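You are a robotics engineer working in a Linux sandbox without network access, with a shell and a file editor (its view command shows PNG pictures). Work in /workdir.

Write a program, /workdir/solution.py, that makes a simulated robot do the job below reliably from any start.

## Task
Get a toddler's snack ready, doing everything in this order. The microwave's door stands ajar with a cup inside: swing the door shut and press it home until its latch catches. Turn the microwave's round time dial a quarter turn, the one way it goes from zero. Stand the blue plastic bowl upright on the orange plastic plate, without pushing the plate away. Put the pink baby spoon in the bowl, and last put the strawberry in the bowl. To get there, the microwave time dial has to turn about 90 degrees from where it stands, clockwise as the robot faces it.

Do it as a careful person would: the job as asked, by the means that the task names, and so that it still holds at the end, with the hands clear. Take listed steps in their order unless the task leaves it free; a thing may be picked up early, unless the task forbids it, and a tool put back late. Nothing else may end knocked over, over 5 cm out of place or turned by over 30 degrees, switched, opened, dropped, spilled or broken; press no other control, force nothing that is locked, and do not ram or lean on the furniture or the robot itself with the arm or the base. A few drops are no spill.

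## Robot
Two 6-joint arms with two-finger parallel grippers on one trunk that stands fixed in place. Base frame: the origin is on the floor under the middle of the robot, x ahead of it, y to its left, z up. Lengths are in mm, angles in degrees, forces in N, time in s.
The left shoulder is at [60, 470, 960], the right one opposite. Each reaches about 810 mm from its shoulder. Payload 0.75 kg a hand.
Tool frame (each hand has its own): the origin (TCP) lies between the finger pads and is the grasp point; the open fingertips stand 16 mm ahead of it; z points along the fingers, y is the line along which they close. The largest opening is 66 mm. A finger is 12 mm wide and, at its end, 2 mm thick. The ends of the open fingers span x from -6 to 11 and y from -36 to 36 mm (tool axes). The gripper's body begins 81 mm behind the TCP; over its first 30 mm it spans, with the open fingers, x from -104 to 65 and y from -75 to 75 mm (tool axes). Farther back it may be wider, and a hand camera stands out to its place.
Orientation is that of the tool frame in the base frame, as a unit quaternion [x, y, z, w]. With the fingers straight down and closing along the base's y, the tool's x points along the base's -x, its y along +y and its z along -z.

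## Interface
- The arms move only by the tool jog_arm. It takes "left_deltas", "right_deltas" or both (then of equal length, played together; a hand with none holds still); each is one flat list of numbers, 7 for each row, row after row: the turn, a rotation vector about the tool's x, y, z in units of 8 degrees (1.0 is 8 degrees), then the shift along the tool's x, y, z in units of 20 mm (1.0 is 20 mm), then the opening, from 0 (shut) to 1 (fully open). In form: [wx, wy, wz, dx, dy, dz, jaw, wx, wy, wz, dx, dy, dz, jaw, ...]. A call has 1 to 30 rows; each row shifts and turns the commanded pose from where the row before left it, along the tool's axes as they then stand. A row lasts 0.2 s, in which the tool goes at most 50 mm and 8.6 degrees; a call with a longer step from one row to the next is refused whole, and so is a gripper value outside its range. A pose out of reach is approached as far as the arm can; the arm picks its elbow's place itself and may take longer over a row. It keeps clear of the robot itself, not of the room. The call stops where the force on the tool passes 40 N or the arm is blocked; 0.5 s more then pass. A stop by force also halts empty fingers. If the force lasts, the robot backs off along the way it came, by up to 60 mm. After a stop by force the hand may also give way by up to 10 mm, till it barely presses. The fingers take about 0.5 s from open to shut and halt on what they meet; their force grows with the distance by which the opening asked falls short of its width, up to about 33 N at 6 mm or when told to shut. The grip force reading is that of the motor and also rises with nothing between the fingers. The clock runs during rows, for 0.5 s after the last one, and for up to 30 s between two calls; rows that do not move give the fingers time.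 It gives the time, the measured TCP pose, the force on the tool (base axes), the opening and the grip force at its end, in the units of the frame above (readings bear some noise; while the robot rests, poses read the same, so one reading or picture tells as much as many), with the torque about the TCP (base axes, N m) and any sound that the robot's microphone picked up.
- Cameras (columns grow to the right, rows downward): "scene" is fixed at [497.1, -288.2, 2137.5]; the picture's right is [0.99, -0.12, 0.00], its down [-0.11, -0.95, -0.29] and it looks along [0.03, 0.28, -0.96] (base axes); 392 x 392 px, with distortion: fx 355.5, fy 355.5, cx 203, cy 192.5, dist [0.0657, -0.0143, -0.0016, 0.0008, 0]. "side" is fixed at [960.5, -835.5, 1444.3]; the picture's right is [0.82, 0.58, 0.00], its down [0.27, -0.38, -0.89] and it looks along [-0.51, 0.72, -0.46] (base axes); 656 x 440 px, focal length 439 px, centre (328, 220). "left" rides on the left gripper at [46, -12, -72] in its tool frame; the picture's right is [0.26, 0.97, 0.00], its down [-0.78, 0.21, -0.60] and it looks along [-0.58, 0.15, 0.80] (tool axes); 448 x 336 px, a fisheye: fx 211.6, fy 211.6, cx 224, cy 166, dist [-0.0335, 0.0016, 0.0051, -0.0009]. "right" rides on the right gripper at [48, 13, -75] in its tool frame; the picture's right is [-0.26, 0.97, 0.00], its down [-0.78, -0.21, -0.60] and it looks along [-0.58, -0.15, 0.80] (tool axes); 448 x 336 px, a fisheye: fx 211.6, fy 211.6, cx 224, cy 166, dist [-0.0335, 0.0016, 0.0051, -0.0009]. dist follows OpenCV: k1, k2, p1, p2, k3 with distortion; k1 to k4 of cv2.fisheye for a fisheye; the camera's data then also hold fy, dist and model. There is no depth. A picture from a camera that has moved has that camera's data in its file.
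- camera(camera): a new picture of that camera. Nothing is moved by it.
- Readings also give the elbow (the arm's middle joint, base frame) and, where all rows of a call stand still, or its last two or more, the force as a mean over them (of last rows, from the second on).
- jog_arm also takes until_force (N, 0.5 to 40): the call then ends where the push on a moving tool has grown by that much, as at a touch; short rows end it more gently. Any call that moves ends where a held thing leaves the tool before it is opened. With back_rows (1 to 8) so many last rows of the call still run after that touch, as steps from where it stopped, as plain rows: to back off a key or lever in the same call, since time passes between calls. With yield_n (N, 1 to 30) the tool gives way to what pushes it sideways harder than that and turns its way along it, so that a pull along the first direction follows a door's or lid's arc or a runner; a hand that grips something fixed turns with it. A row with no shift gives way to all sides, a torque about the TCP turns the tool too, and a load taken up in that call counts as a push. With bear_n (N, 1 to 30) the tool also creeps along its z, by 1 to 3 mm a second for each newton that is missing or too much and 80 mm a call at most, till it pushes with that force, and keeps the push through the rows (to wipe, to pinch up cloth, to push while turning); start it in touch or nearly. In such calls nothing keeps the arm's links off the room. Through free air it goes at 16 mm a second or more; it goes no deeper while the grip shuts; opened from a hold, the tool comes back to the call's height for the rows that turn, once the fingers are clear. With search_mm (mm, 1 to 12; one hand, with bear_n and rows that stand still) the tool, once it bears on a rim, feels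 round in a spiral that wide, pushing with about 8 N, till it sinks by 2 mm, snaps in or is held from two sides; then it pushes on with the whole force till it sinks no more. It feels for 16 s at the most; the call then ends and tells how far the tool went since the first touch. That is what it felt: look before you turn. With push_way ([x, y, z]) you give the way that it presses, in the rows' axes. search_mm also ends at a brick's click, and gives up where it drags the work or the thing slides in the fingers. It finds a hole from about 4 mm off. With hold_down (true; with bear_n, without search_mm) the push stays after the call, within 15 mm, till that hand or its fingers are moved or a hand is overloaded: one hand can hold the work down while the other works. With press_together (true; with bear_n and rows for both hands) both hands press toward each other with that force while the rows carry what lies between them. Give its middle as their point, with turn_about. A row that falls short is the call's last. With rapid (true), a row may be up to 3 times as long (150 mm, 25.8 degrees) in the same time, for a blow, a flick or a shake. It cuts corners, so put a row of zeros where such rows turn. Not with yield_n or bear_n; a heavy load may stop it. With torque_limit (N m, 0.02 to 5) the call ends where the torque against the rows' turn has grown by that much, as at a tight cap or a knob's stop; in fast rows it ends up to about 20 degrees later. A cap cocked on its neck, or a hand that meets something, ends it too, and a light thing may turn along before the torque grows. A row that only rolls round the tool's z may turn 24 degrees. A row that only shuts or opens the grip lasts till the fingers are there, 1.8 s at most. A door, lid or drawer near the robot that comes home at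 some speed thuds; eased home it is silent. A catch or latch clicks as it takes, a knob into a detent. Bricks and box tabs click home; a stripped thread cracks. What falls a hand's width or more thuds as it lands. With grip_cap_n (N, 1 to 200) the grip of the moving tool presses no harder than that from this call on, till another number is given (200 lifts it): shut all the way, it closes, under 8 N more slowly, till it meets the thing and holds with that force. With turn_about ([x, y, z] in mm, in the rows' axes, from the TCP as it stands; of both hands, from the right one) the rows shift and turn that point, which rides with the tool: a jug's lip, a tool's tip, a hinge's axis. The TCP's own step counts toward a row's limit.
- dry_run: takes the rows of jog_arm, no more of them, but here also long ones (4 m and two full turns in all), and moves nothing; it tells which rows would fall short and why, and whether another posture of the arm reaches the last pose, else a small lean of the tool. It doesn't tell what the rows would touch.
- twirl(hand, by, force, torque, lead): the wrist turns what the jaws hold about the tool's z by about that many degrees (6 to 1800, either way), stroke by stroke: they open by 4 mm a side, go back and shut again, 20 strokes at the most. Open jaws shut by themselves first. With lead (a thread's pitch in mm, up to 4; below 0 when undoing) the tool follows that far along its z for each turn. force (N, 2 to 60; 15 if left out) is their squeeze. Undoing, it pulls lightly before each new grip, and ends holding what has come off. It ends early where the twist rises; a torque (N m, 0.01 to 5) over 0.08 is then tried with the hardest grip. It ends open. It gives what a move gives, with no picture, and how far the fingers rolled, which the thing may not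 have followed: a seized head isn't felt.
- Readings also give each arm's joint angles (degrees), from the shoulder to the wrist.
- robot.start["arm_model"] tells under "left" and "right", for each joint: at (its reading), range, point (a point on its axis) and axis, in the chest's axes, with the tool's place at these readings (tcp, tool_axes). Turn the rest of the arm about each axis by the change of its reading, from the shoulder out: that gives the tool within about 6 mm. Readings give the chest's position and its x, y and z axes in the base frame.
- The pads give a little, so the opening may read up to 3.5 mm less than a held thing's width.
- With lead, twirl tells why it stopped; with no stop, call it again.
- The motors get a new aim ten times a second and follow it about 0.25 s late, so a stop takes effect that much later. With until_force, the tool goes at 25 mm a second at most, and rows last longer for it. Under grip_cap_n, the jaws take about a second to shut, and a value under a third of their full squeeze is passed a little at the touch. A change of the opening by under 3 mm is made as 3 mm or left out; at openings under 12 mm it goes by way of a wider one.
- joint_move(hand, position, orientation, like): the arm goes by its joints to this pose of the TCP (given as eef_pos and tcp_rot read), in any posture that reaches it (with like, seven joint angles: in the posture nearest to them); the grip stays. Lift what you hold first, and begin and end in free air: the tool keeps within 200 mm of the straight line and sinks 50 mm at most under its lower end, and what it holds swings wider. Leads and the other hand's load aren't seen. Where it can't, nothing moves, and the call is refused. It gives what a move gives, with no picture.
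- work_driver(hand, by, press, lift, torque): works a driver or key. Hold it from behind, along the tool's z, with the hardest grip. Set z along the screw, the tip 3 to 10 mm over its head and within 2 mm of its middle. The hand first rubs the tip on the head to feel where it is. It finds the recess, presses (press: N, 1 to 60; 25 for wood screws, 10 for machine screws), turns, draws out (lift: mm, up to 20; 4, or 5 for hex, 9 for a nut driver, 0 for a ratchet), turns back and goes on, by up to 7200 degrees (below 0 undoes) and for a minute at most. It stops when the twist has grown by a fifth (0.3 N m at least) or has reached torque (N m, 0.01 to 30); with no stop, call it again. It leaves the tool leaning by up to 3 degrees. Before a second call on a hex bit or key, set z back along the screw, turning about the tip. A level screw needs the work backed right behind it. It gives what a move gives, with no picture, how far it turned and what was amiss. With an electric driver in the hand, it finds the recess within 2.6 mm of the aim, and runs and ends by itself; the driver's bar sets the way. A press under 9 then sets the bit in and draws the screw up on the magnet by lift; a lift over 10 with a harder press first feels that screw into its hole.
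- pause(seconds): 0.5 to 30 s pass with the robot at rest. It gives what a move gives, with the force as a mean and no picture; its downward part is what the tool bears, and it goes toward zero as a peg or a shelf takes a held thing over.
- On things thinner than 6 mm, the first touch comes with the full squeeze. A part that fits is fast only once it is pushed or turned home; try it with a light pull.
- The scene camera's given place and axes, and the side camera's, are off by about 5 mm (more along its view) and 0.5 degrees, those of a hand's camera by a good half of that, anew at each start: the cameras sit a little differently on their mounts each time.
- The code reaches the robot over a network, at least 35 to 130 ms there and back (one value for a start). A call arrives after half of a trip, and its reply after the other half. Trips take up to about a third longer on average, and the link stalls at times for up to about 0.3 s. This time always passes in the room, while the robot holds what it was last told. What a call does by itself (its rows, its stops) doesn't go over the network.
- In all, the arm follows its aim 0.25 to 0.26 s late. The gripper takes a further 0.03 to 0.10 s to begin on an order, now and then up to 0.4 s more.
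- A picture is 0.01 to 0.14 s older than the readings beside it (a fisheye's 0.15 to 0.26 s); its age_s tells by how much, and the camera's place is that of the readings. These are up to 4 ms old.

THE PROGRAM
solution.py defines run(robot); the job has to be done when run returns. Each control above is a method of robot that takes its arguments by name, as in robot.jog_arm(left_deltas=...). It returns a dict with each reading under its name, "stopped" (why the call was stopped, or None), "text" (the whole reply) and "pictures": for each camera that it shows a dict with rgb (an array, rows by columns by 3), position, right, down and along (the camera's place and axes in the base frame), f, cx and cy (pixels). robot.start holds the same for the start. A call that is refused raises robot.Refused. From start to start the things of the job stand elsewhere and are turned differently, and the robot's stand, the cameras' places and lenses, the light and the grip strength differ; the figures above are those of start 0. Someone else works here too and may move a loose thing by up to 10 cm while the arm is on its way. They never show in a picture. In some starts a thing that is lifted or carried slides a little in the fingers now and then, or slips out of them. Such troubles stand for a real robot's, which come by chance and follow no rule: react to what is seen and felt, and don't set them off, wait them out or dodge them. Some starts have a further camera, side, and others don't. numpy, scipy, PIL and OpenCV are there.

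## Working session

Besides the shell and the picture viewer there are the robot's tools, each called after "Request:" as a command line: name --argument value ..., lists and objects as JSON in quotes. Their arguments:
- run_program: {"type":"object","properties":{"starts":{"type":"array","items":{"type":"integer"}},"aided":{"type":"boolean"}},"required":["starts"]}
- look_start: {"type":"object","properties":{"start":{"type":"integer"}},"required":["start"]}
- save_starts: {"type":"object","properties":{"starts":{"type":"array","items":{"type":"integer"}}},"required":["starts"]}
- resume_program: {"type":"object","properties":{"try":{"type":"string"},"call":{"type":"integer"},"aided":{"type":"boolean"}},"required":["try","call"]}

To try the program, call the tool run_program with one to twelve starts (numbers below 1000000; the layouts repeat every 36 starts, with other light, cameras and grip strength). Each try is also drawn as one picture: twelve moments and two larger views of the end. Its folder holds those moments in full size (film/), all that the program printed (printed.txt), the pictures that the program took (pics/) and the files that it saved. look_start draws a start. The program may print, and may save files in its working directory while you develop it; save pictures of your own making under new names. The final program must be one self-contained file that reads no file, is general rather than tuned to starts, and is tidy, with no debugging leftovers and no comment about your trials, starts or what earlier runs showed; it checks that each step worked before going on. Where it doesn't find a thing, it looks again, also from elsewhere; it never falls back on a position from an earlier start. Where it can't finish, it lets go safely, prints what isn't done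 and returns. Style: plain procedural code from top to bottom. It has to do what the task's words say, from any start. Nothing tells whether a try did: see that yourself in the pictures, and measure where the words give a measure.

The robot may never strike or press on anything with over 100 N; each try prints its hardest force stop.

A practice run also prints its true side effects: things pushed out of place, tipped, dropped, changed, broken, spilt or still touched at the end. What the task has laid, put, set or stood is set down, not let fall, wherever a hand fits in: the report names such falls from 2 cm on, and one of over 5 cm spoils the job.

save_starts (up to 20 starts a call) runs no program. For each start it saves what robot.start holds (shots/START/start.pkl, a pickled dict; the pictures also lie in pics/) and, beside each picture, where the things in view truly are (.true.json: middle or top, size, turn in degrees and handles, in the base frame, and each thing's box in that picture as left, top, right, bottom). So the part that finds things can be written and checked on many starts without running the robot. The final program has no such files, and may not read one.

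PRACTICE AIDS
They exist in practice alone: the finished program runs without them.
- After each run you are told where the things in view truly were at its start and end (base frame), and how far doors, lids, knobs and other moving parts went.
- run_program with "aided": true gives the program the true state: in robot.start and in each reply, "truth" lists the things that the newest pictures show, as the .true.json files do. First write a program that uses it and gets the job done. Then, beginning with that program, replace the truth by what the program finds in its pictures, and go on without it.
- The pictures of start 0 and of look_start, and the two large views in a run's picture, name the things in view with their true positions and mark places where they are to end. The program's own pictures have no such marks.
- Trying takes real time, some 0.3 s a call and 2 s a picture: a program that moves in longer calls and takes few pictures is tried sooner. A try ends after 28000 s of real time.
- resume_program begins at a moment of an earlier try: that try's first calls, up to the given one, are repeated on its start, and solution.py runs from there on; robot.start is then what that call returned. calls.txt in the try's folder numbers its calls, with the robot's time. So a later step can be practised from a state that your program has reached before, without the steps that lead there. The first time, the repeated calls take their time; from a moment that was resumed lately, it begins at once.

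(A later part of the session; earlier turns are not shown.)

Request:
run_program --starts '[250203,765256,401011,349532,769330,506855,665148,336290,893031,510136,471654,697483]'

```text
start 250203: the program ran to its end; ended at 257 s after 196 calls; force stops 0; side effects: none; picture: runs/025_start250203/film.png
truly, at the start (base frame, mm): microwave door middle [617.0, 456.0, 1067.0], turned to 30.0 degrees (shut 0.0, open 88.0); microwave time dial middle [698.0, 200.0, 1033.0], turned to 0.0 degrees (shut 0.0, open 240.0); plastic bowl middle [546.0, -168.0, 938.0], turned 17.0 degrees; plastic plate middle [558.0, 19.0, 926.0], turned 89.0 degrees; baby spoon middle [703.0, -392.0, 919.0], turned -38.0 degrees; plastic bowl top [546.0, -168.0, 920.0], turned 17.0 degrees; strawberry middle [540.0, 180.0, 931.0], turned -90.0 degrees; corner cupboard middle door middle [497.0, 879.0, 1112.0], turned to 0.0 degrees (shut 0.0, open 100.0)
truly, at the end (base frame, mm): microwave door middle [717.0, 434.0, 1067.0], turned to 0.0 degrees (shut 0.0, open 88.0); microwave time dial middle [698.0, 200.0, 1033.0], turned to 89.9 degrees (shut 0.0, open 240.0); plastic bowl middle [551.0, 22.0, 944.0], turned 17.0 degrees; plastic plate middle [558.0, 19.0, 926.0], turned 89.0 degrees; baby spoon middle [537.0, -6.0, 958.0], turned -35.0 degrees; plastic bowl top [551.0, 22.0, 926.0], turned 17.0 degrees; strawberry middle [536.0, 32.0, 942.0], turned -106.0 degrees
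truly, parts that move: microwave door turns from 0 (shut) to 88 (open) degrees: 30 at the start, 0 to 30 on the way, 0 at the end; microwave time dial turns from 0 (shut) to 240 (open) degrees: 0 at the start, 0 to 89.9 on the way, 89.9 at the end; corner cupboard middle door turns from 0 (shut) to 100 (open) degrees: 0 at the start, 0 to 0 on the way, 0 at the end; microwave 3 minute key slides from 0 (shut) to 2 (open) mm: -0 at the start, -0 to -0 on the way, -0 at the end; microwave 6 minute key slides from 0 (shut) to 2 (open) mm: -0 at the start, -0 to -0 on the way, -0 at the end; microwave 2 minute key slides from 0 (shut) to 2 (open) mm: -0 at the start, -0 to -0 on the way, -0 at the end; microwave 5 minute key slides from 0 (shut) to 2 (open) mm: -0 at the start, -0 to -0 on the way, -0 at the end; microwave 1 minute key slides from 0 (shut) to 2 (open) mm: -0 at the start, -0 to -0 on the way, -0 at the end
The snack is ready.

start 765256: the program ran to its end; ended at 370 s after 271 calls; force stops 2, the hardest at 40 N; side effects: none; picture: runs/025_start765256/film.png
truly, at the start (base frame, mm): microwave door middle [667.0, 506.0, 1067.0], turned to 30.0 degrees (shut 0.0, open 88.0); microwave time dial middle [748.0, 250.0, 1033.0], turned to 0.0 degrees (shut 0.0, open 240.0); plastic bowl middle [555.0, -230.0, 938.0], turned -86.0 degrees; plastic plate middle [607.0, 72.0, 926.0], turned 151.0 degrees; baby spoon middle [532.0, -384.0, 919.0], turned -14.0 degrees; plastic bowl top [555.0, -230.0, 920.0], turned -86.0 degrees; strawberry middle [590.0, 230.0, 931.0], turned -90.0 degrees; corner cupboard middle door middle [547.0, 929.0, 1112.0], turned to 0.0 degrees (shut 0.0, open 100.0)
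truly, at the end (base frame, mm): microwave door middle [767.0, 484.0, 1067.0], turned to 0.0 degrees (shut 0.0, open 88.0); microwave time dial middle [748.0, 250.0, 1033.0], turned to 88.0 degrees (shut 0.0, open 240.0); plastic bowl middle [605.0, 70.0, 944.0], turned -58.0 degrees; plastic plate middle [607.0, 72.0, 926.0], turned 151.0 degrees; baby spoon middle [589.0, 44.0, 958.0], turned -35.0 degrees; plastic bowl top [605.0, 70.0, 926.0], turned -58.0 degrees; strawberry middle [589.0, 95.0, 943.0], turned -138.0 degrees
truly, parts that move: microwave door turns from 0 (shut) to 88 (open) degrees: 30 at the start, 0 to 30 on the way, 0 at the end; microwave time dial turns from 0 (shut) to 240 (open) degrees: 0 at the start, 0 to 88 on the way, 88 at the end; corner cupboard middle door turns from 0 (shut) to 100 (open) degrees: 0 at the start, 0 to 0 on the way, 0 at the end; microwave 6 minute key slides from 0 (shut) to 2 (open) mm: -0 at the start, -0 to -0 on the way, -0 at the end; microwave 2 minute key slides from 0 (shut) to 2 (open) mm: -0 at the start, -0 to -0 on the way, -0 at the end; microwave 5 minute key slides from 0 (shut) to 2 (open) mm: -0 at the start, -0 to -0 on the way, -0 at the end; microwave 1 minute key slides from 0 (shut) to 2 (open) mm: -0 at the start, -0 to -0 on the way, -0 at the end; microwave 4 minute key slides from 0 (shut) to 2 (open) mm: -0 at the start, -0 to -0 on the way, -0 at the end
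The snack is ready.

start 401011: the program ran to its end; ended at 252 s after 190 calls; force stops 0; side effects: none; picture: runs/025_start401011/film.png
truly, at the start (base frame, mm): microwave door middle [618.0, 406.0, 1067.0], turned to 30.0 degrees (shut 0.0, open 88.0); microwave time dial middle [698.0, 149.0, 1033.0], turned to 0.0 degrees (shut 0.0, open 240.0); plastic bowl middle [504.0, -231.0, 938.0], turned 2.0 degrees; plastic plate middle [571.0, -32.0, 926.0], turned 57.0 degrees; baby spoon middle [680.0, -397.0, 919.0], turned 75.0 degrees; plastic bowl top [504.0, -231.0, 920.0], turned 2.0 degrees; strawberry middle [540.0, 130.0, 931.0], turned -90.0 degrees; corner cupboard middle door middle [497.0, 829.0, 1112.0], turned to 0.0 degrees (shut 0.0, open 100.0)
truly, at the end (base frame, mm): microwave door middle [717.0, 384.0, 1067.0], turned to 0.0 degrees (shut 0.0, open 88.0); microwave time dial middle [698.0, 149.0, 1033.0], turned to 90.1 degrees (shut 0.0, open 240.0); plastic bowl middle [554.0, -44.0, 944.0], turned 1.0 degrees; plastic plate middle [568.0, -35.0, 926.0], turned 58.0 degrees; baby spoon middle [578.0, -25.0, 958.0], turned 140.0 degrees; plastic bowl top [554.0, -44.0, 926.0], turned 1.0 degrees; strawberry middle [541.0, -30.0, 942.0], turned -107.0 degrees; corner cupboard middle door middle [497.0, 829.0, 1112.0], turned to 0.0 degrees (shut 0.0, open 100.0)
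truly, parts that move: microwave door turns from 0 (shut) to 88 (open) degrees: 30 at the start, 0 to 30 on the way, 0 at the end; microwave time dial turns from 0 (shut) to 240 (open) degrees: 0 at the start, 0 to 90.1 on the way, 90.1 at the end; corner cupboard middle door turns from 0 (shut) to 100 (open) degrees: 0 at the start, 0 to 0 on the way, 0 at the end; microwave 2 minute key slides from 0 (shut) to 2 (open) mm: -0 at the start, -0 to -0 on the way, -0 at the end; microwave 3 minute key slides from 0 (shut) to 2 (open) mm: -0 at the start, -0 to -0 on the way, -0 at the end; microwave 6 minute key slides from 0 (shut) to 2 (open) mm: -0 at the start, -0 to -0 on the way, -0 at the end; microwave start key slides from 0 (shut) to 2 (open) mm: -0 at the start, -0 to -0 on the way, -0 at the end; microwave 1 minute key slides from 0 (shut) to 2 (open) mm: -0 at the start, -0 to -0 on the way, -0 at the end
The snack is ready.

start 349532: the program ran to its end; ended at 293 s after 202 calls; force stops 5, the hardest at 40 N; side effects: none; picture: runs/025_start349532/film.png
truly, at the start (base frame, mm): microwave door middle [617.0, 556.0, 1067.0], turned to 30.0 degrees (shut 0.0, open 88.0); microwave time dial middle [698.0, 300.0, 1033.0], turned to 0.0 degrees (shut 0.0, open 240.0); plastic bowl middle [538.0, -113.0, 938.0], turned -153.0 degrees; plastic plate middle [534.0, 68.0, 926.0], turned -179.0 degrees; baby spoon middle [635.0, -262.0, 919.0], turned 131.0 degrees; plastic bowl top [538.0, -113.0, 920.0], turned -153.0 degrees; strawberry middle [540.0, 280.0, 931.0], turned -90.0 degrees; corner cupboard middle door middle [497.0, 979.0, 1112.0], turned to 0.0 degrees (shut 0.0, open 100.0)
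truly, at the end (base frame, mm): microwave door middle [717.0, 534.0, 1067.0], turned to 0.0 degrees (shut 0.0, open 88.0); microwave time dial middle [698.0, 300.0, 1033.0], turned to 90.2 degrees (shut 0.0, open 240.0); plastic bowl middle [530.0, 67.0, 944.0], turned -122.0 degrees; plastic plate middle [534.0, 68.0, 926.0], turned -179.0 degrees; baby spoon middle [548.0, 95.0, 960.0], turned 137.0 degrees; plastic bowl top [530.0, 67.0, 926.0], turned -122.0 degrees; strawberry middle [518.0, 44.0, 944.0], turned -141.0 degrees
truly, parts that move: microwave door turns from 0 (shut) to 88 (open) degrees: 30 at the start, 0 to 30 on the way, 0 at the end; microwave time dial turns from 0 (shut) to 240 (open) degrees: 0 at the start, 0 to 90.2 on the way, 90.2 at the end; corner cupboard middle door turns from 0 (shut) to 100 (open) degrees: 0 at the start, 0 to 0 on the way, 0 at the end; microwave 3 minute key slides from 0 (shut) to 2 (open) mm: -0 at the start, -0 to -0 on the way, -0 at the end; microwave 6 minute key slides from 0 (shut) to 2 (open) mm: -0 at the start, -0 to -0 on the way, -0 at the end; microwave 2 minute key slides from 0 (shut) to 2 (open) mm: -0 at the start, -0 to -0 on the way, -0 at the end; microwave 5 minute key slides from 0 (shut) to 2 (open) mm: -0 at the start, -0 to -0 on the way, -0 at the end; microwave 1 minute key slides from 0 (shut) to 2 (open) mm: -0 at the start, -0 to -0 on the way, -0 at the end
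The snack is ready.

start 769330: the program ran to its end; ended at 250 s after 189 calls; force stops 1, the hardest at 40 N; side effects: none; picture: runs/025_start769330/film.png
truly, at the start (base frame, mm): microwave door middle [617.0, 456.0, 1067.0], turned to 30.0 degrees (shut 0.0, open 88.0); microwave time dial middle [698.0, 200.0, 1033.0], turned to 0.0 degrees (shut 0.0, open 240.0); plastic bowl middle [558.0, -230.0, 938.0], turned 105.0 degrees; plastic plate middle [555.0, 29.0, 926.0], turned -27.0 degrees; baby spoon middle [627.0, -362.0, 919.0], turned -118.0 degrees; plastic bowl top [558.0, -230.0, 920.0], turned 105.0 degrees; strawberry middle [540.0, 180.0, 931.0], turned -90.0 degrees; corner cupboard middle door middle [497.0, 879.0, 1112.0], turned to 0.0 degrees (shut 0.0, open 100.0)
truly, at the end (base frame, mm): microwave door middle [717.0, 434.0, 1067.0], turned to 0.0 degrees (shut 0.0, open 88.0); microwave time dial middle [698.0, 200.0, 1033.0], turned to 90.1 degrees (shut 0.0, open 240.0); plastic bowl middle [552.0, 26.0, 944.0], turned 143.0 degrees; plastic plate middle [555.0, 29.0, 926.0], turned -27.0 degrees; baby spoon middle [521.0, 13.0, 959.0], turned -57.0 degrees; plastic bowl top [552.0, 26.0, 926.0], turned 143.0 degrees; strawberry middle [574.0, 38.0, 944.0], turned -88.0 degrees
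truly, parts that move: microwave door turns from 0 (shut) to 88 (open) degrees: 30 at the start, 0 to 30 on the way, 0 at the end; microwave time dial turns from 0 (shut) to 240 (open) degrees: 0 at the start, 0 to 90.1 on the way, 90.1 at the end; corner cupboard middle door turns from 0 (shut) to 100 (open) degrees: 0 at the start, 0 to 0 on the way, 0 at the end; microwave 3 minute key slides from 0 (shut) to 2 (open) mm: -0 at the start, -0 to -0 on the way, -0 at the end; microwave 6 minute key slides from 0 (shut) to 2 (open) mm: -0 at the start, -0 to -0 on the way, -0 at the end; microwave 2 minute key slides from 0 (shut) to 2 (open) mm: -0 at the start, -0 to -0 on the way, -0 at the end; microwave 5 minute key slides from 0 (shut) to 2 (open) mm: -0 at the start, -0 to -0 on the way, -0 at the end; microwave 1 minute key slides from 0 (shut) to 2 (open) mm: -0 at the start, -0 to -0 on the way, -0 at the end
The snack is ready.

start 506855: the program ran to its end; ended at 378 s after 288 calls; force stops 0; side effects: none; picture: runs/025_start506855/film.png
truly, at the start (base frame, mm): microwave door middle [617.0, 556.0, 1067.0], turned to 30.0 degrees (shut 0.0, open 88.0); microwave time dial middle [698.0, 300.0, 1033.0], turned to 0.0 degrees (shut 0.0, open 240.0); plastic bowl middle [615.0, -84.0, 938.0], turned 74.0 degrees; plastic plate middle [596.0, 116.0, 926.0], turned -9.0 degrees; baby spoon middle [551.0, -285.0, 919.0], turned -23.0 degrees; plastic bowl top [615.0, -84.0, 920.0], turned 74.0 degrees; strawberry middle [540.0, 280.0, 931.0], turned -90.0 degrees; corner cupboard middle door middle [497.0, 979.0, 1112.0], turned to 0.0 degrees (shut 0.0, open 100.0)
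truly, at the end (base frame, mm): microwave door middle [717.0, 534.0, 1067.0], turned to 0.0 degrees (shut 0.0, open 88.0); microwave time dial middle [698.0, 300.0, 1033.0], turned to 89.7 degrees (shut 0.0, open 240.0); plastic bowl middle [601.0, 121.0, 944.0], turned 83.0 degrees; plastic plate middle [596.0, 116.0, 926.0], turned -9.0 degrees; baby spoon middle [569.0, 129.0, 958.0], turned -119.0 degrees; plastic bowl top [601.0, 121.0, 926.0], turned 83.0 degrees; strawberry middle [625.0, 127.0, 944.0], turned -103.0 degrees
truly, parts that move: microwave door turns from 0 (shut) to 88 (open) degrees: 30 at the start, 0 to 30 on the way, 0 at the end; microwave time dial turns from 0 (shut) to 240 (open) degrees: 0 at the start, 0 to 89.7 on the way, 89.7 at the end; corner cupboard middle door turns from 0 (shut) to 100 (open) degrees: 0 at the start, 0 to 0 on the way, 0 at the end; microwave 3 minute key slides from 0 (shut) to 2 (open) mm: -0 at the start, -0 to -0 on the way, -0 at the end; microwave 6 minute key slides from 0 (shut) to 2 (open) mm: -0 at the start, -0 to -0 on the way, -0 at the end; microwave 2 minute key slides from 0 (shut) to 2 (open) mm: -0 at the start, -0 to -0 on the way, -0 at the end; microwave 5 minute key slides from 0 (shut) to 2 (open) mm: -0 at the start, -0 to -0 on the way, -0 at the end; microwave 1 minute key slides from 0 (shut) to 2 (open) mm: -0 at the start, -0 to -0 on the way, -0 at the end
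The snack is ready.

start 665148: the program ran to its end; ended at 386 s after 282 calls; force stops 6, the hardest at 40 N; side effects: none; picture: runs/025_start665148/film.png
truly, at the start (base frame, mm): microwave door middle [617.0, 356.0, 1067.0], turned to 30.0 degrees (shut 0.0, open 88.0); microwave time dial middle [698.0, 100.0, 1033.0], turned to 0.0 degrees (shut 0.0, open 240.0); plastic bowl middle [556.0, -284.0, 938.0], turned -70.0 degrees; plastic plate middle [572.0, -81.0, 926.0], turned -76.0 degrees; baby spoon middle [627.0, -457.0, 919.0], turned 129.0 degrees; plastic bowl top [556.0, -284.0, 920.0], turned -70.0 degrees; strawberry middle [540.0, 80.0, 931.0], turned -90.0 degrees; corner cupboard middle door middle [497.0, 779.0, 1112.0], turned to 0.0 degrees (shut 0.0, open 100.0)
truly, at the end (base frame, mm): microwave door middle [717.0, 334.0, 1067.0], turned to 0.0 degrees (shut 0.0, open 88.0); microwave time dial middle [698.0, 100.0, 1033.0], turned to 92.0 degrees (shut 0.0, open 240.0); plastic bowl middle [567.0, -86.0, 944.0], turned -42.0 degrees; plastic plate middle [572.0, -81.0, 926.0], turned -76.0 degrees; baby spoon middle [592.0, -63.0, 959.0], turned 120.0 degrees; plastic bowl top [567.0, -86.0, 926.0], turned -42.0 degrees; strawberry middle [555.0, -106.0, 944.0], turned -120.0 degrees; corner cupboard middle door middle [497.0, 779.0, 1112.0], turned to 0.0 degrees (shut 0.0, open 100.0)
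truly, parts that move: microwave door turns from 0 (shut) to 88 (open) degrees: 30 at the start, 0 to 30 on the way, 0 at the end; microwave time dial turns from 0 (shut) to 240 (open) degrees: 0 at the start, 0 to 103.6 on the way, 92 at the end; corner cupboard middle door turns from 0 (shut) to 100 (open) degrees: 0 at the start, 0 to 0 on the way, 0 at the end; microwave 1 minute key slides from 0 (shut) to 2 (open) mm: -0 at the start, -0 to -0 on the way, -0 at the end; microwave 4 minute key slides from 0 (shut) to 2 (open) mm: -0 at the start, -0 to -0 on the way, -0 at the end; microwave 2 minute key slides from 0 (shut) to 2 (open) mm: -0 at the start, -0 to -0 on the way, -0 at the end; microwave 5 minute key slides from 0 (shut) to 2 (open) mm: -0 at the start, -0 to -0 on the way, -0 at the end; microwave 3 minute key slides from 0 (shut) to 2 (open) mm: -0 at the start, -0 to -0 on the way, -0 at the end
The snack is ready.

start 336290: the program ran to its end; ended at 251 s after 189 calls; force stops 0; side effects: none; picture: runs/025_start336290/film.png
truly, at the start (base frame, mm): microwave door middle [617.0, 456.0, 1067.0], turned to 30.0 degrees (shut 0.0, open 88.0); microwave time dial middle [698.0, 200.0, 1033.0], turned to 0.0 degrees (shut 0.0, open 240.0); plastic bowl middle [561.0, -180.0, 938.0], turned 85.0 degrees; plastic plate middle [549.0, 34.0, 926.0], turned -13.0 degrees; baby spoon middle [619.0, -388.0, 919.0], turned 143.0 degrees; plastic bowl top [561.0, -180.0, 920.0], turned 85.0 degrees; strawberry middle [540.0, 180.0, 931.0], turned -90.0 degrees; corner cupboard middle door middle [497.0, 879.0, 1112.0], turned to 0.0 degrees (shut 0.0, open 100.0)
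truly, at the end (base frame, mm): microwave door middle [717.0, 434.0, 1067.0], turned to 0.0 degrees (shut 0.0, open 88.0); microwave time dial middle [698.0, 200.0, 1033.0], turned to 89.6 degrees (shut 0.0, open 240.0); plastic bowl middle [544.0, 28.0, 944.0], turned 82.0 degrees; plastic plate middle [549.0, 35.0, 926.0], turned -13.0 degrees; baby spoon middle [561.0, 54.0, 958.0], turned 140.0 degrees; plastic bowl top [544.0, 28.0, 926.0], turned 82.0 degrees; strawberry middle [548.0, 0.0, 943.0], turned -148.0 degrees
truly, parts that move: microwave door turns from 0 (shut) to 88 (open) degrees: 30 at the start, 0 to 30 on the way, 0 at the end; microwave time dial turns from 0 (shut) to 240 (open) degrees: 0 at the start, 0 to 89.6 on the way, 89.6 at the end; corner cupboard middle door turns from 0 (shut) to 100 (open) degrees: 0 at the start, 0 to 0 on the way, 0 at the end; microwave 2 minute key slides from 0 (shut) to 2 (open) mm: -0 at the start, -0 to -0 on the way, -0 at the end; microwave start key slides from 0 (shut) to 2 (open) mm: -0 at the start, -0 to -0 on the way, -0 at the end; microwave stop key slides from 0 (shut) to 2 (open) mm: -0 at the start, -0 to -0 on the way, -0 at the end; microwave 3 minute key slides from 0 (shut) to 2 (open) mm: -0 at the start, -0 to -0 on the way, -0 at the end; microwave 6 minute key slides from 0 (shut) to 2 (open) mm: -0 at the start, -0 to -0 on the way, -0 at the end
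The snack is ready.

start 893031: the program ran to its end; ended at 269 s after 196 calls; force stops 1, the hardest at 40 N; side effects: none; picture: runs/025_start893031/film.png
truly, at the start (base frame, mm): microwave door middle [618.0, 306.0, 1067.0], turned to 30.0 degrees (shut 0.0, open 88.0); microwave time dial middle [698.0, 49.0, 1033.0], turned to 0.0 degrees (shut 0.0, open 240.0); plastic bowl middle [529.0, -432.0, 938.0], turned -141.0 degrees; plastic plate middle [596.0, -145.0, 926.0], turned 174.0 degrees; baby spoon middle [501.0, -606.0, 919.0], turned 166.0 degrees; plastic bowl top [529.0, -432.0, 920.0], turned -141.0 degrees; strawberry middle [540.0, 30.0, 931.0], turned -90.0 degrees; corner cupboard middle door middle [497.0, 729.0, 1112.0], turned to 0.0 degrees (shut 0.0, open 100.0)
truly, at the end (base frame, mm): microwave door middle [717.0, 284.0, 1067.0], turned to 0.0 degrees (shut 0.0, open 88.0); microwave time dial middle [698.0, 49.0, 1033.0], turned to 90.2 degrees (shut 0.0, open 240.0); plastic bowl middle [601.0, -147.0, 944.0], turned -98.0 degrees; plastic plate middle [598.0, -144.0, 926.0], turned 175.0 degrees; baby spoon middle [628.0, -130.0, 958.0], turned 132.0 degrees; plastic bowl top [601.0, -147.0, 926.0], turned -98.0 degrees; strawberry middle [577.0, -146.0, 944.0], turned -79.0 degrees; corner cupboard middle door middle [497.0, 729.0, 1112.0], turned to 0.0 degrees (shut 0.0, open 100.0)
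truly, parts that move: microwave door turns from 0 (shut) to 88 (open) degrees: 30 at the start, 0 to 30 on the way, 0 at the end; microwave time dial turns from 0 (shut) to 240 (open) degrees: 0 at the start, 0 to 90.2 on the way, 90.2 at the end; corner cupboard middle door turns from 0 (shut) to 100 (open) degrees: 0 at the start, 0 to 0 on the way, 0 at the end; microwave 1 minute key slides from 0 (shut) to 2 (open) mm: -0 at the start, -0 to -0 on the way, -0 at the end; microwave 4 minute key slides from 0 (shut) to 2 (open) mm: -0 at the start, -0 to -0 on the way, -0 at the end; microwave 2 minute key slides from 0 (shut) to 2 (open) mm: -0 at the start, -0 to -0 on the way, -0 at the end; microwave 5 minute key slides from 0 (shut) to 2 (open) mm: -0 at the start, -0 to -0 on the way, -0 at the end; microwave 3 minute key slides from 0 (shut) to 2 (open) mm: -0 at the start, -0 to -0 on the way, -0 at the end
The snack is ready.

start 510136: the program ran to its end; ended at 267 s after 189 calls; force stops 0; side effects: none; picture: runs/025_start510136/film.png
truly, at the start (base frame, mm): microwave door middle [617.0, 456.0, 1067.0], turned to 30.0 degrees (shut 0.0, open 88.0); microwave time dial middle [698.0, 200.0, 1033.0], turned to 0.0 degrees (shut 0.0, open 240.0); plastic bowl middle [646.0, -278.0, 938.0], turned 23.0 degrees; plastic plate middle [551.0, 28.0, 926.0], turned -14.0 degrees; baby spoon middle [672.0, -397.0, 919.0], turned 83.0 degrees; plastic bowl top [646.0, -278.0, 920.0], turned 23.0 degrees; strawberry middle [540.0, 180.0, 931.0], turned -90.0 degrees; corner cupboard middle door middle [497.0, 879.0, 1112.0], turned to 0.0 degrees (shut 0.0, open 100.0)
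truly, at the end (base frame, mm): microwave door middle [717.0, 434.0, 1067.0], turned to 0.0 degrees (shut 0.0, open 88.0); microwave time dial middle [698.0, 200.0, 1033.0], turned to 89.3 degrees (shut 0.0, open 240.0); plastic bowl middle [546.0, 19.0, 944.0], turned 39.0 degrees; plastic plate middle [551.0, 28.0, 926.0], turned -14.0 degrees; baby spoon middle [567.0, 41.0, 958.0], turned 134.0 degrees; plastic bowl top [546.0, 19.0, 926.0], turned 39.0 degrees; strawberry middle [552.0, -10.0, 943.0], turned -159.0 degrees
truly, parts that move: microwave door turns from 0 (shut) to 88 (open) degrees: 30 at the start, 0 to 30 on the way, 0 at the end; microwave time dial turns from 0 (shut) to 240 (open) degrees: 0 at the start, 0 to 89.3 on the way, 89.3 at the end; corner cupboard middle door turns from 0 (shut) to 100 (open) degrees: 0 at the start, 0 to 0 on the way, 0 at the end; microwave 3 minute key slides from 0 (shut) to 2 (open) mm: -0 at the start, -0 to -0 on the way, -0 at the end; microwave 6 minute key slides from 0 (shut) to 2 (open) mm: -0 at the start, -0 to -0 on the way, -0 at the end; microwave 2 minute key slides from 0 (shut) to 2 (open) mm: -0 at the start, -0 to -0 on the way, -0 at the end; microwave 5 minute key slides from 0 (shut) to 2 (open) mm: -0 at the start, -0 to -0 on the way, -0 at the end; microwave 1 minute key slides from 0 (shut) to 2 (open) mm: -0 at the start, -0 to -0 on the way, -0 at the end
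The snack is ready.

start 471654: the program ran to its end; ended at 252 s after 182 calls; force stops 0; side effects: none; picture: runs/025_start471654/film.png
truly, at the start (base frame, mm): microwave door middle [617.0, 456.0, 1067.0], turned to 30.0 degrees (shut 0.0, open 88.0); microwave time dial middle [698.0, 200.0, 1033.0], turned to 0.0 degrees (shut 0.0, open 240.0); plastic bowl middle [680.0, -220.0, 938.0], turned 26.0 degrees; plastic plate middle [562.0, 11.0, 926.0], turned -43.0 degrees; baby spoon middle [619.0, -451.0, 919.0], turned -52.0 degrees; plastic bowl top [680.0, -220.0, 920.0], turned 26.0 degrees; strawberry middle [540.0, 180.0, 931.0], turned -90.0 degrees; corner cupboard middle door middle [497.0, 879.0, 1112.0], turned to 0.0 degrees (shut 0.0, open 100.0)
truly, at the end (base frame, mm): microwave door middle [717.0, 434.0, 1067.0], turned to 0.0 degrees (shut 0.0, open 88.0); microwave time dial middle [698.0, 200.0, 1033.0], turned to 89.6 degrees (shut 0.0, open 240.0); plastic bowl middle [559.0, 8.0, 944.0], turned 48.0 degrees; plastic plate middle [562.0, 11.0, 926.0], turned -43.0 degrees; baby spoon middle [540.0, -17.0, 958.0], turned -50.0 degrees; plastic bowl top [559.0, 8.0, 926.0], turned 48.0 degrees; strawberry middle [546.0, 15.0, 942.0], turned -103.0 degrees
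truly, parts that move: microwave door turns from 0 (shut) to 88 (open) degrees: 30 at the start, 0 to 30 on the way, 0 at the end; microwave time dial turns from 0 (shut) to 240 (open) degrees: 0 at the start, 0 to 89.6 on the way, 89.6 at the end; corner cupboard middle door turns from 0 (shut) to 100 (open) degrees: 0 at the start, 0 to 0 on the way, 0 at the end; microwave 3 minute key slides from 0 (shut) to 2 (open) mm: -0 at the start, -0 to -0 on the way, -0 at the end; microwave 6 minute key slides from 0 (shut) to 2 (open) mm: -0 at the start, -0 to -0 on the way, -0 at the end; microwave 2 minute key slides from 0 (shut) to 2 (open) mm: -0 at the start, -0 to -0 on the way, -0 at the end; microwave 5 minute key slides from 0 (shut) to 2 (open) mm: -0 at the start, -0 to -0 on the way, -0 at the end; microwave 1 minute key slides from 0 (shut) to 2 (open) mm: -0 at the start, -0 to -0 on the way, -0 at the end
The snack is ready.

start 697483: the program ran to its end; ended at 299 s after 222 calls; force stops 0; side effects: none; picture: runs/025_start697483/film.png
truly, at the start (base frame, mm): microwave door middle [617.0, 306.0, 1067.0], turned to 30.0 degrees (shut 0.0, open 88.0); microwave time dial middle [698.0, 50.0, 1033.0], turned to 0.0 degrees (shut 0.0, open 240.0); plastic bowl middle [676.0, -357.0, 938.0], turned -177.0 degrees; plastic plate middle [546.0, -125.0, 926.0], turned 121.0 degrees; baby spoon middle [557.0, -559.0, 919.0], turned -22.0 degrees; plastic bowl top [676.0, -357.0, 920.0], turned -177.0 degrees; strawberry middle [540.0, 30.0, 931.0], turned -90.0 degrees; corner cupboard middle door middle [497.0, 729.0, 1112.0], turned to 0.0 degrees (shut 0.0, open 100.0)
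truly, at the end (base frame, mm): microwave door middle [717.0, 284.0, 1067.0], turned to 0.0 degrees (shut 0.0, open 88.0); microwave time dial middle [698.0, 50.0, 1033.0], turned to 88.7 degrees (shut 0.0, open 240.0); plastic bowl middle [542.0, -117.0, 944.0], turned -147.0 degrees; plastic plate middle [546.0, -125.0, 926.0], turned 121.0 degrees; baby spoon middle [569.0, -103.0, 958.0], turned 118.0 degrees; plastic bowl top [542.0, -117.0, 926.0], turned -147.0 degrees; strawberry middle [518.0, -132.0, 948.0], turned -92.0 degrees; corner cupboard middle door middle [497.0, 729.0, 1112.0], turned to 0.0 degrees (shut 0.0, open 100.0)
truly, parts that move: microwave door turns from 0 (shut) to 88 (open) degrees: 30 at the start, 0 to 30 on the way, 0 at the end; microwave time dial turns from 0 (shut) to 240 (open) degrees: 0 at the start, 0 to 88.7 on the way, 88.7 at the end; corner cupboard middle door turns from 0 (shut) to 100 (open) degrees: 0 at the start, 0 to 0 on the way, 0 at the end; microwave 1 minute key slides from 0 (shut) to 2 (open) mm: -0 at the start, -0 to -0 on the way, -0 at the end; microwave 4 minute key slides from 0 (shut) to 2 (open) mm: -0 at the start, -0 to -0 on the way, -0 at the end; microwave 2 minute key slides from 0 (shut) to 2 (open) mm: -0 at the start, -0 to -0 on the way, -0 at the end; microwave 5 minute key slides from 0 (shut) to 2 (open) mm: -0 at the start, -0 to -0 on the way, -0 at the end; microwave 3 minute key slides from 0 (shut) to 2 (open) mm: -0 at the start, -0 to -0 on the way, -0 at the end
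The snack is ready.
```

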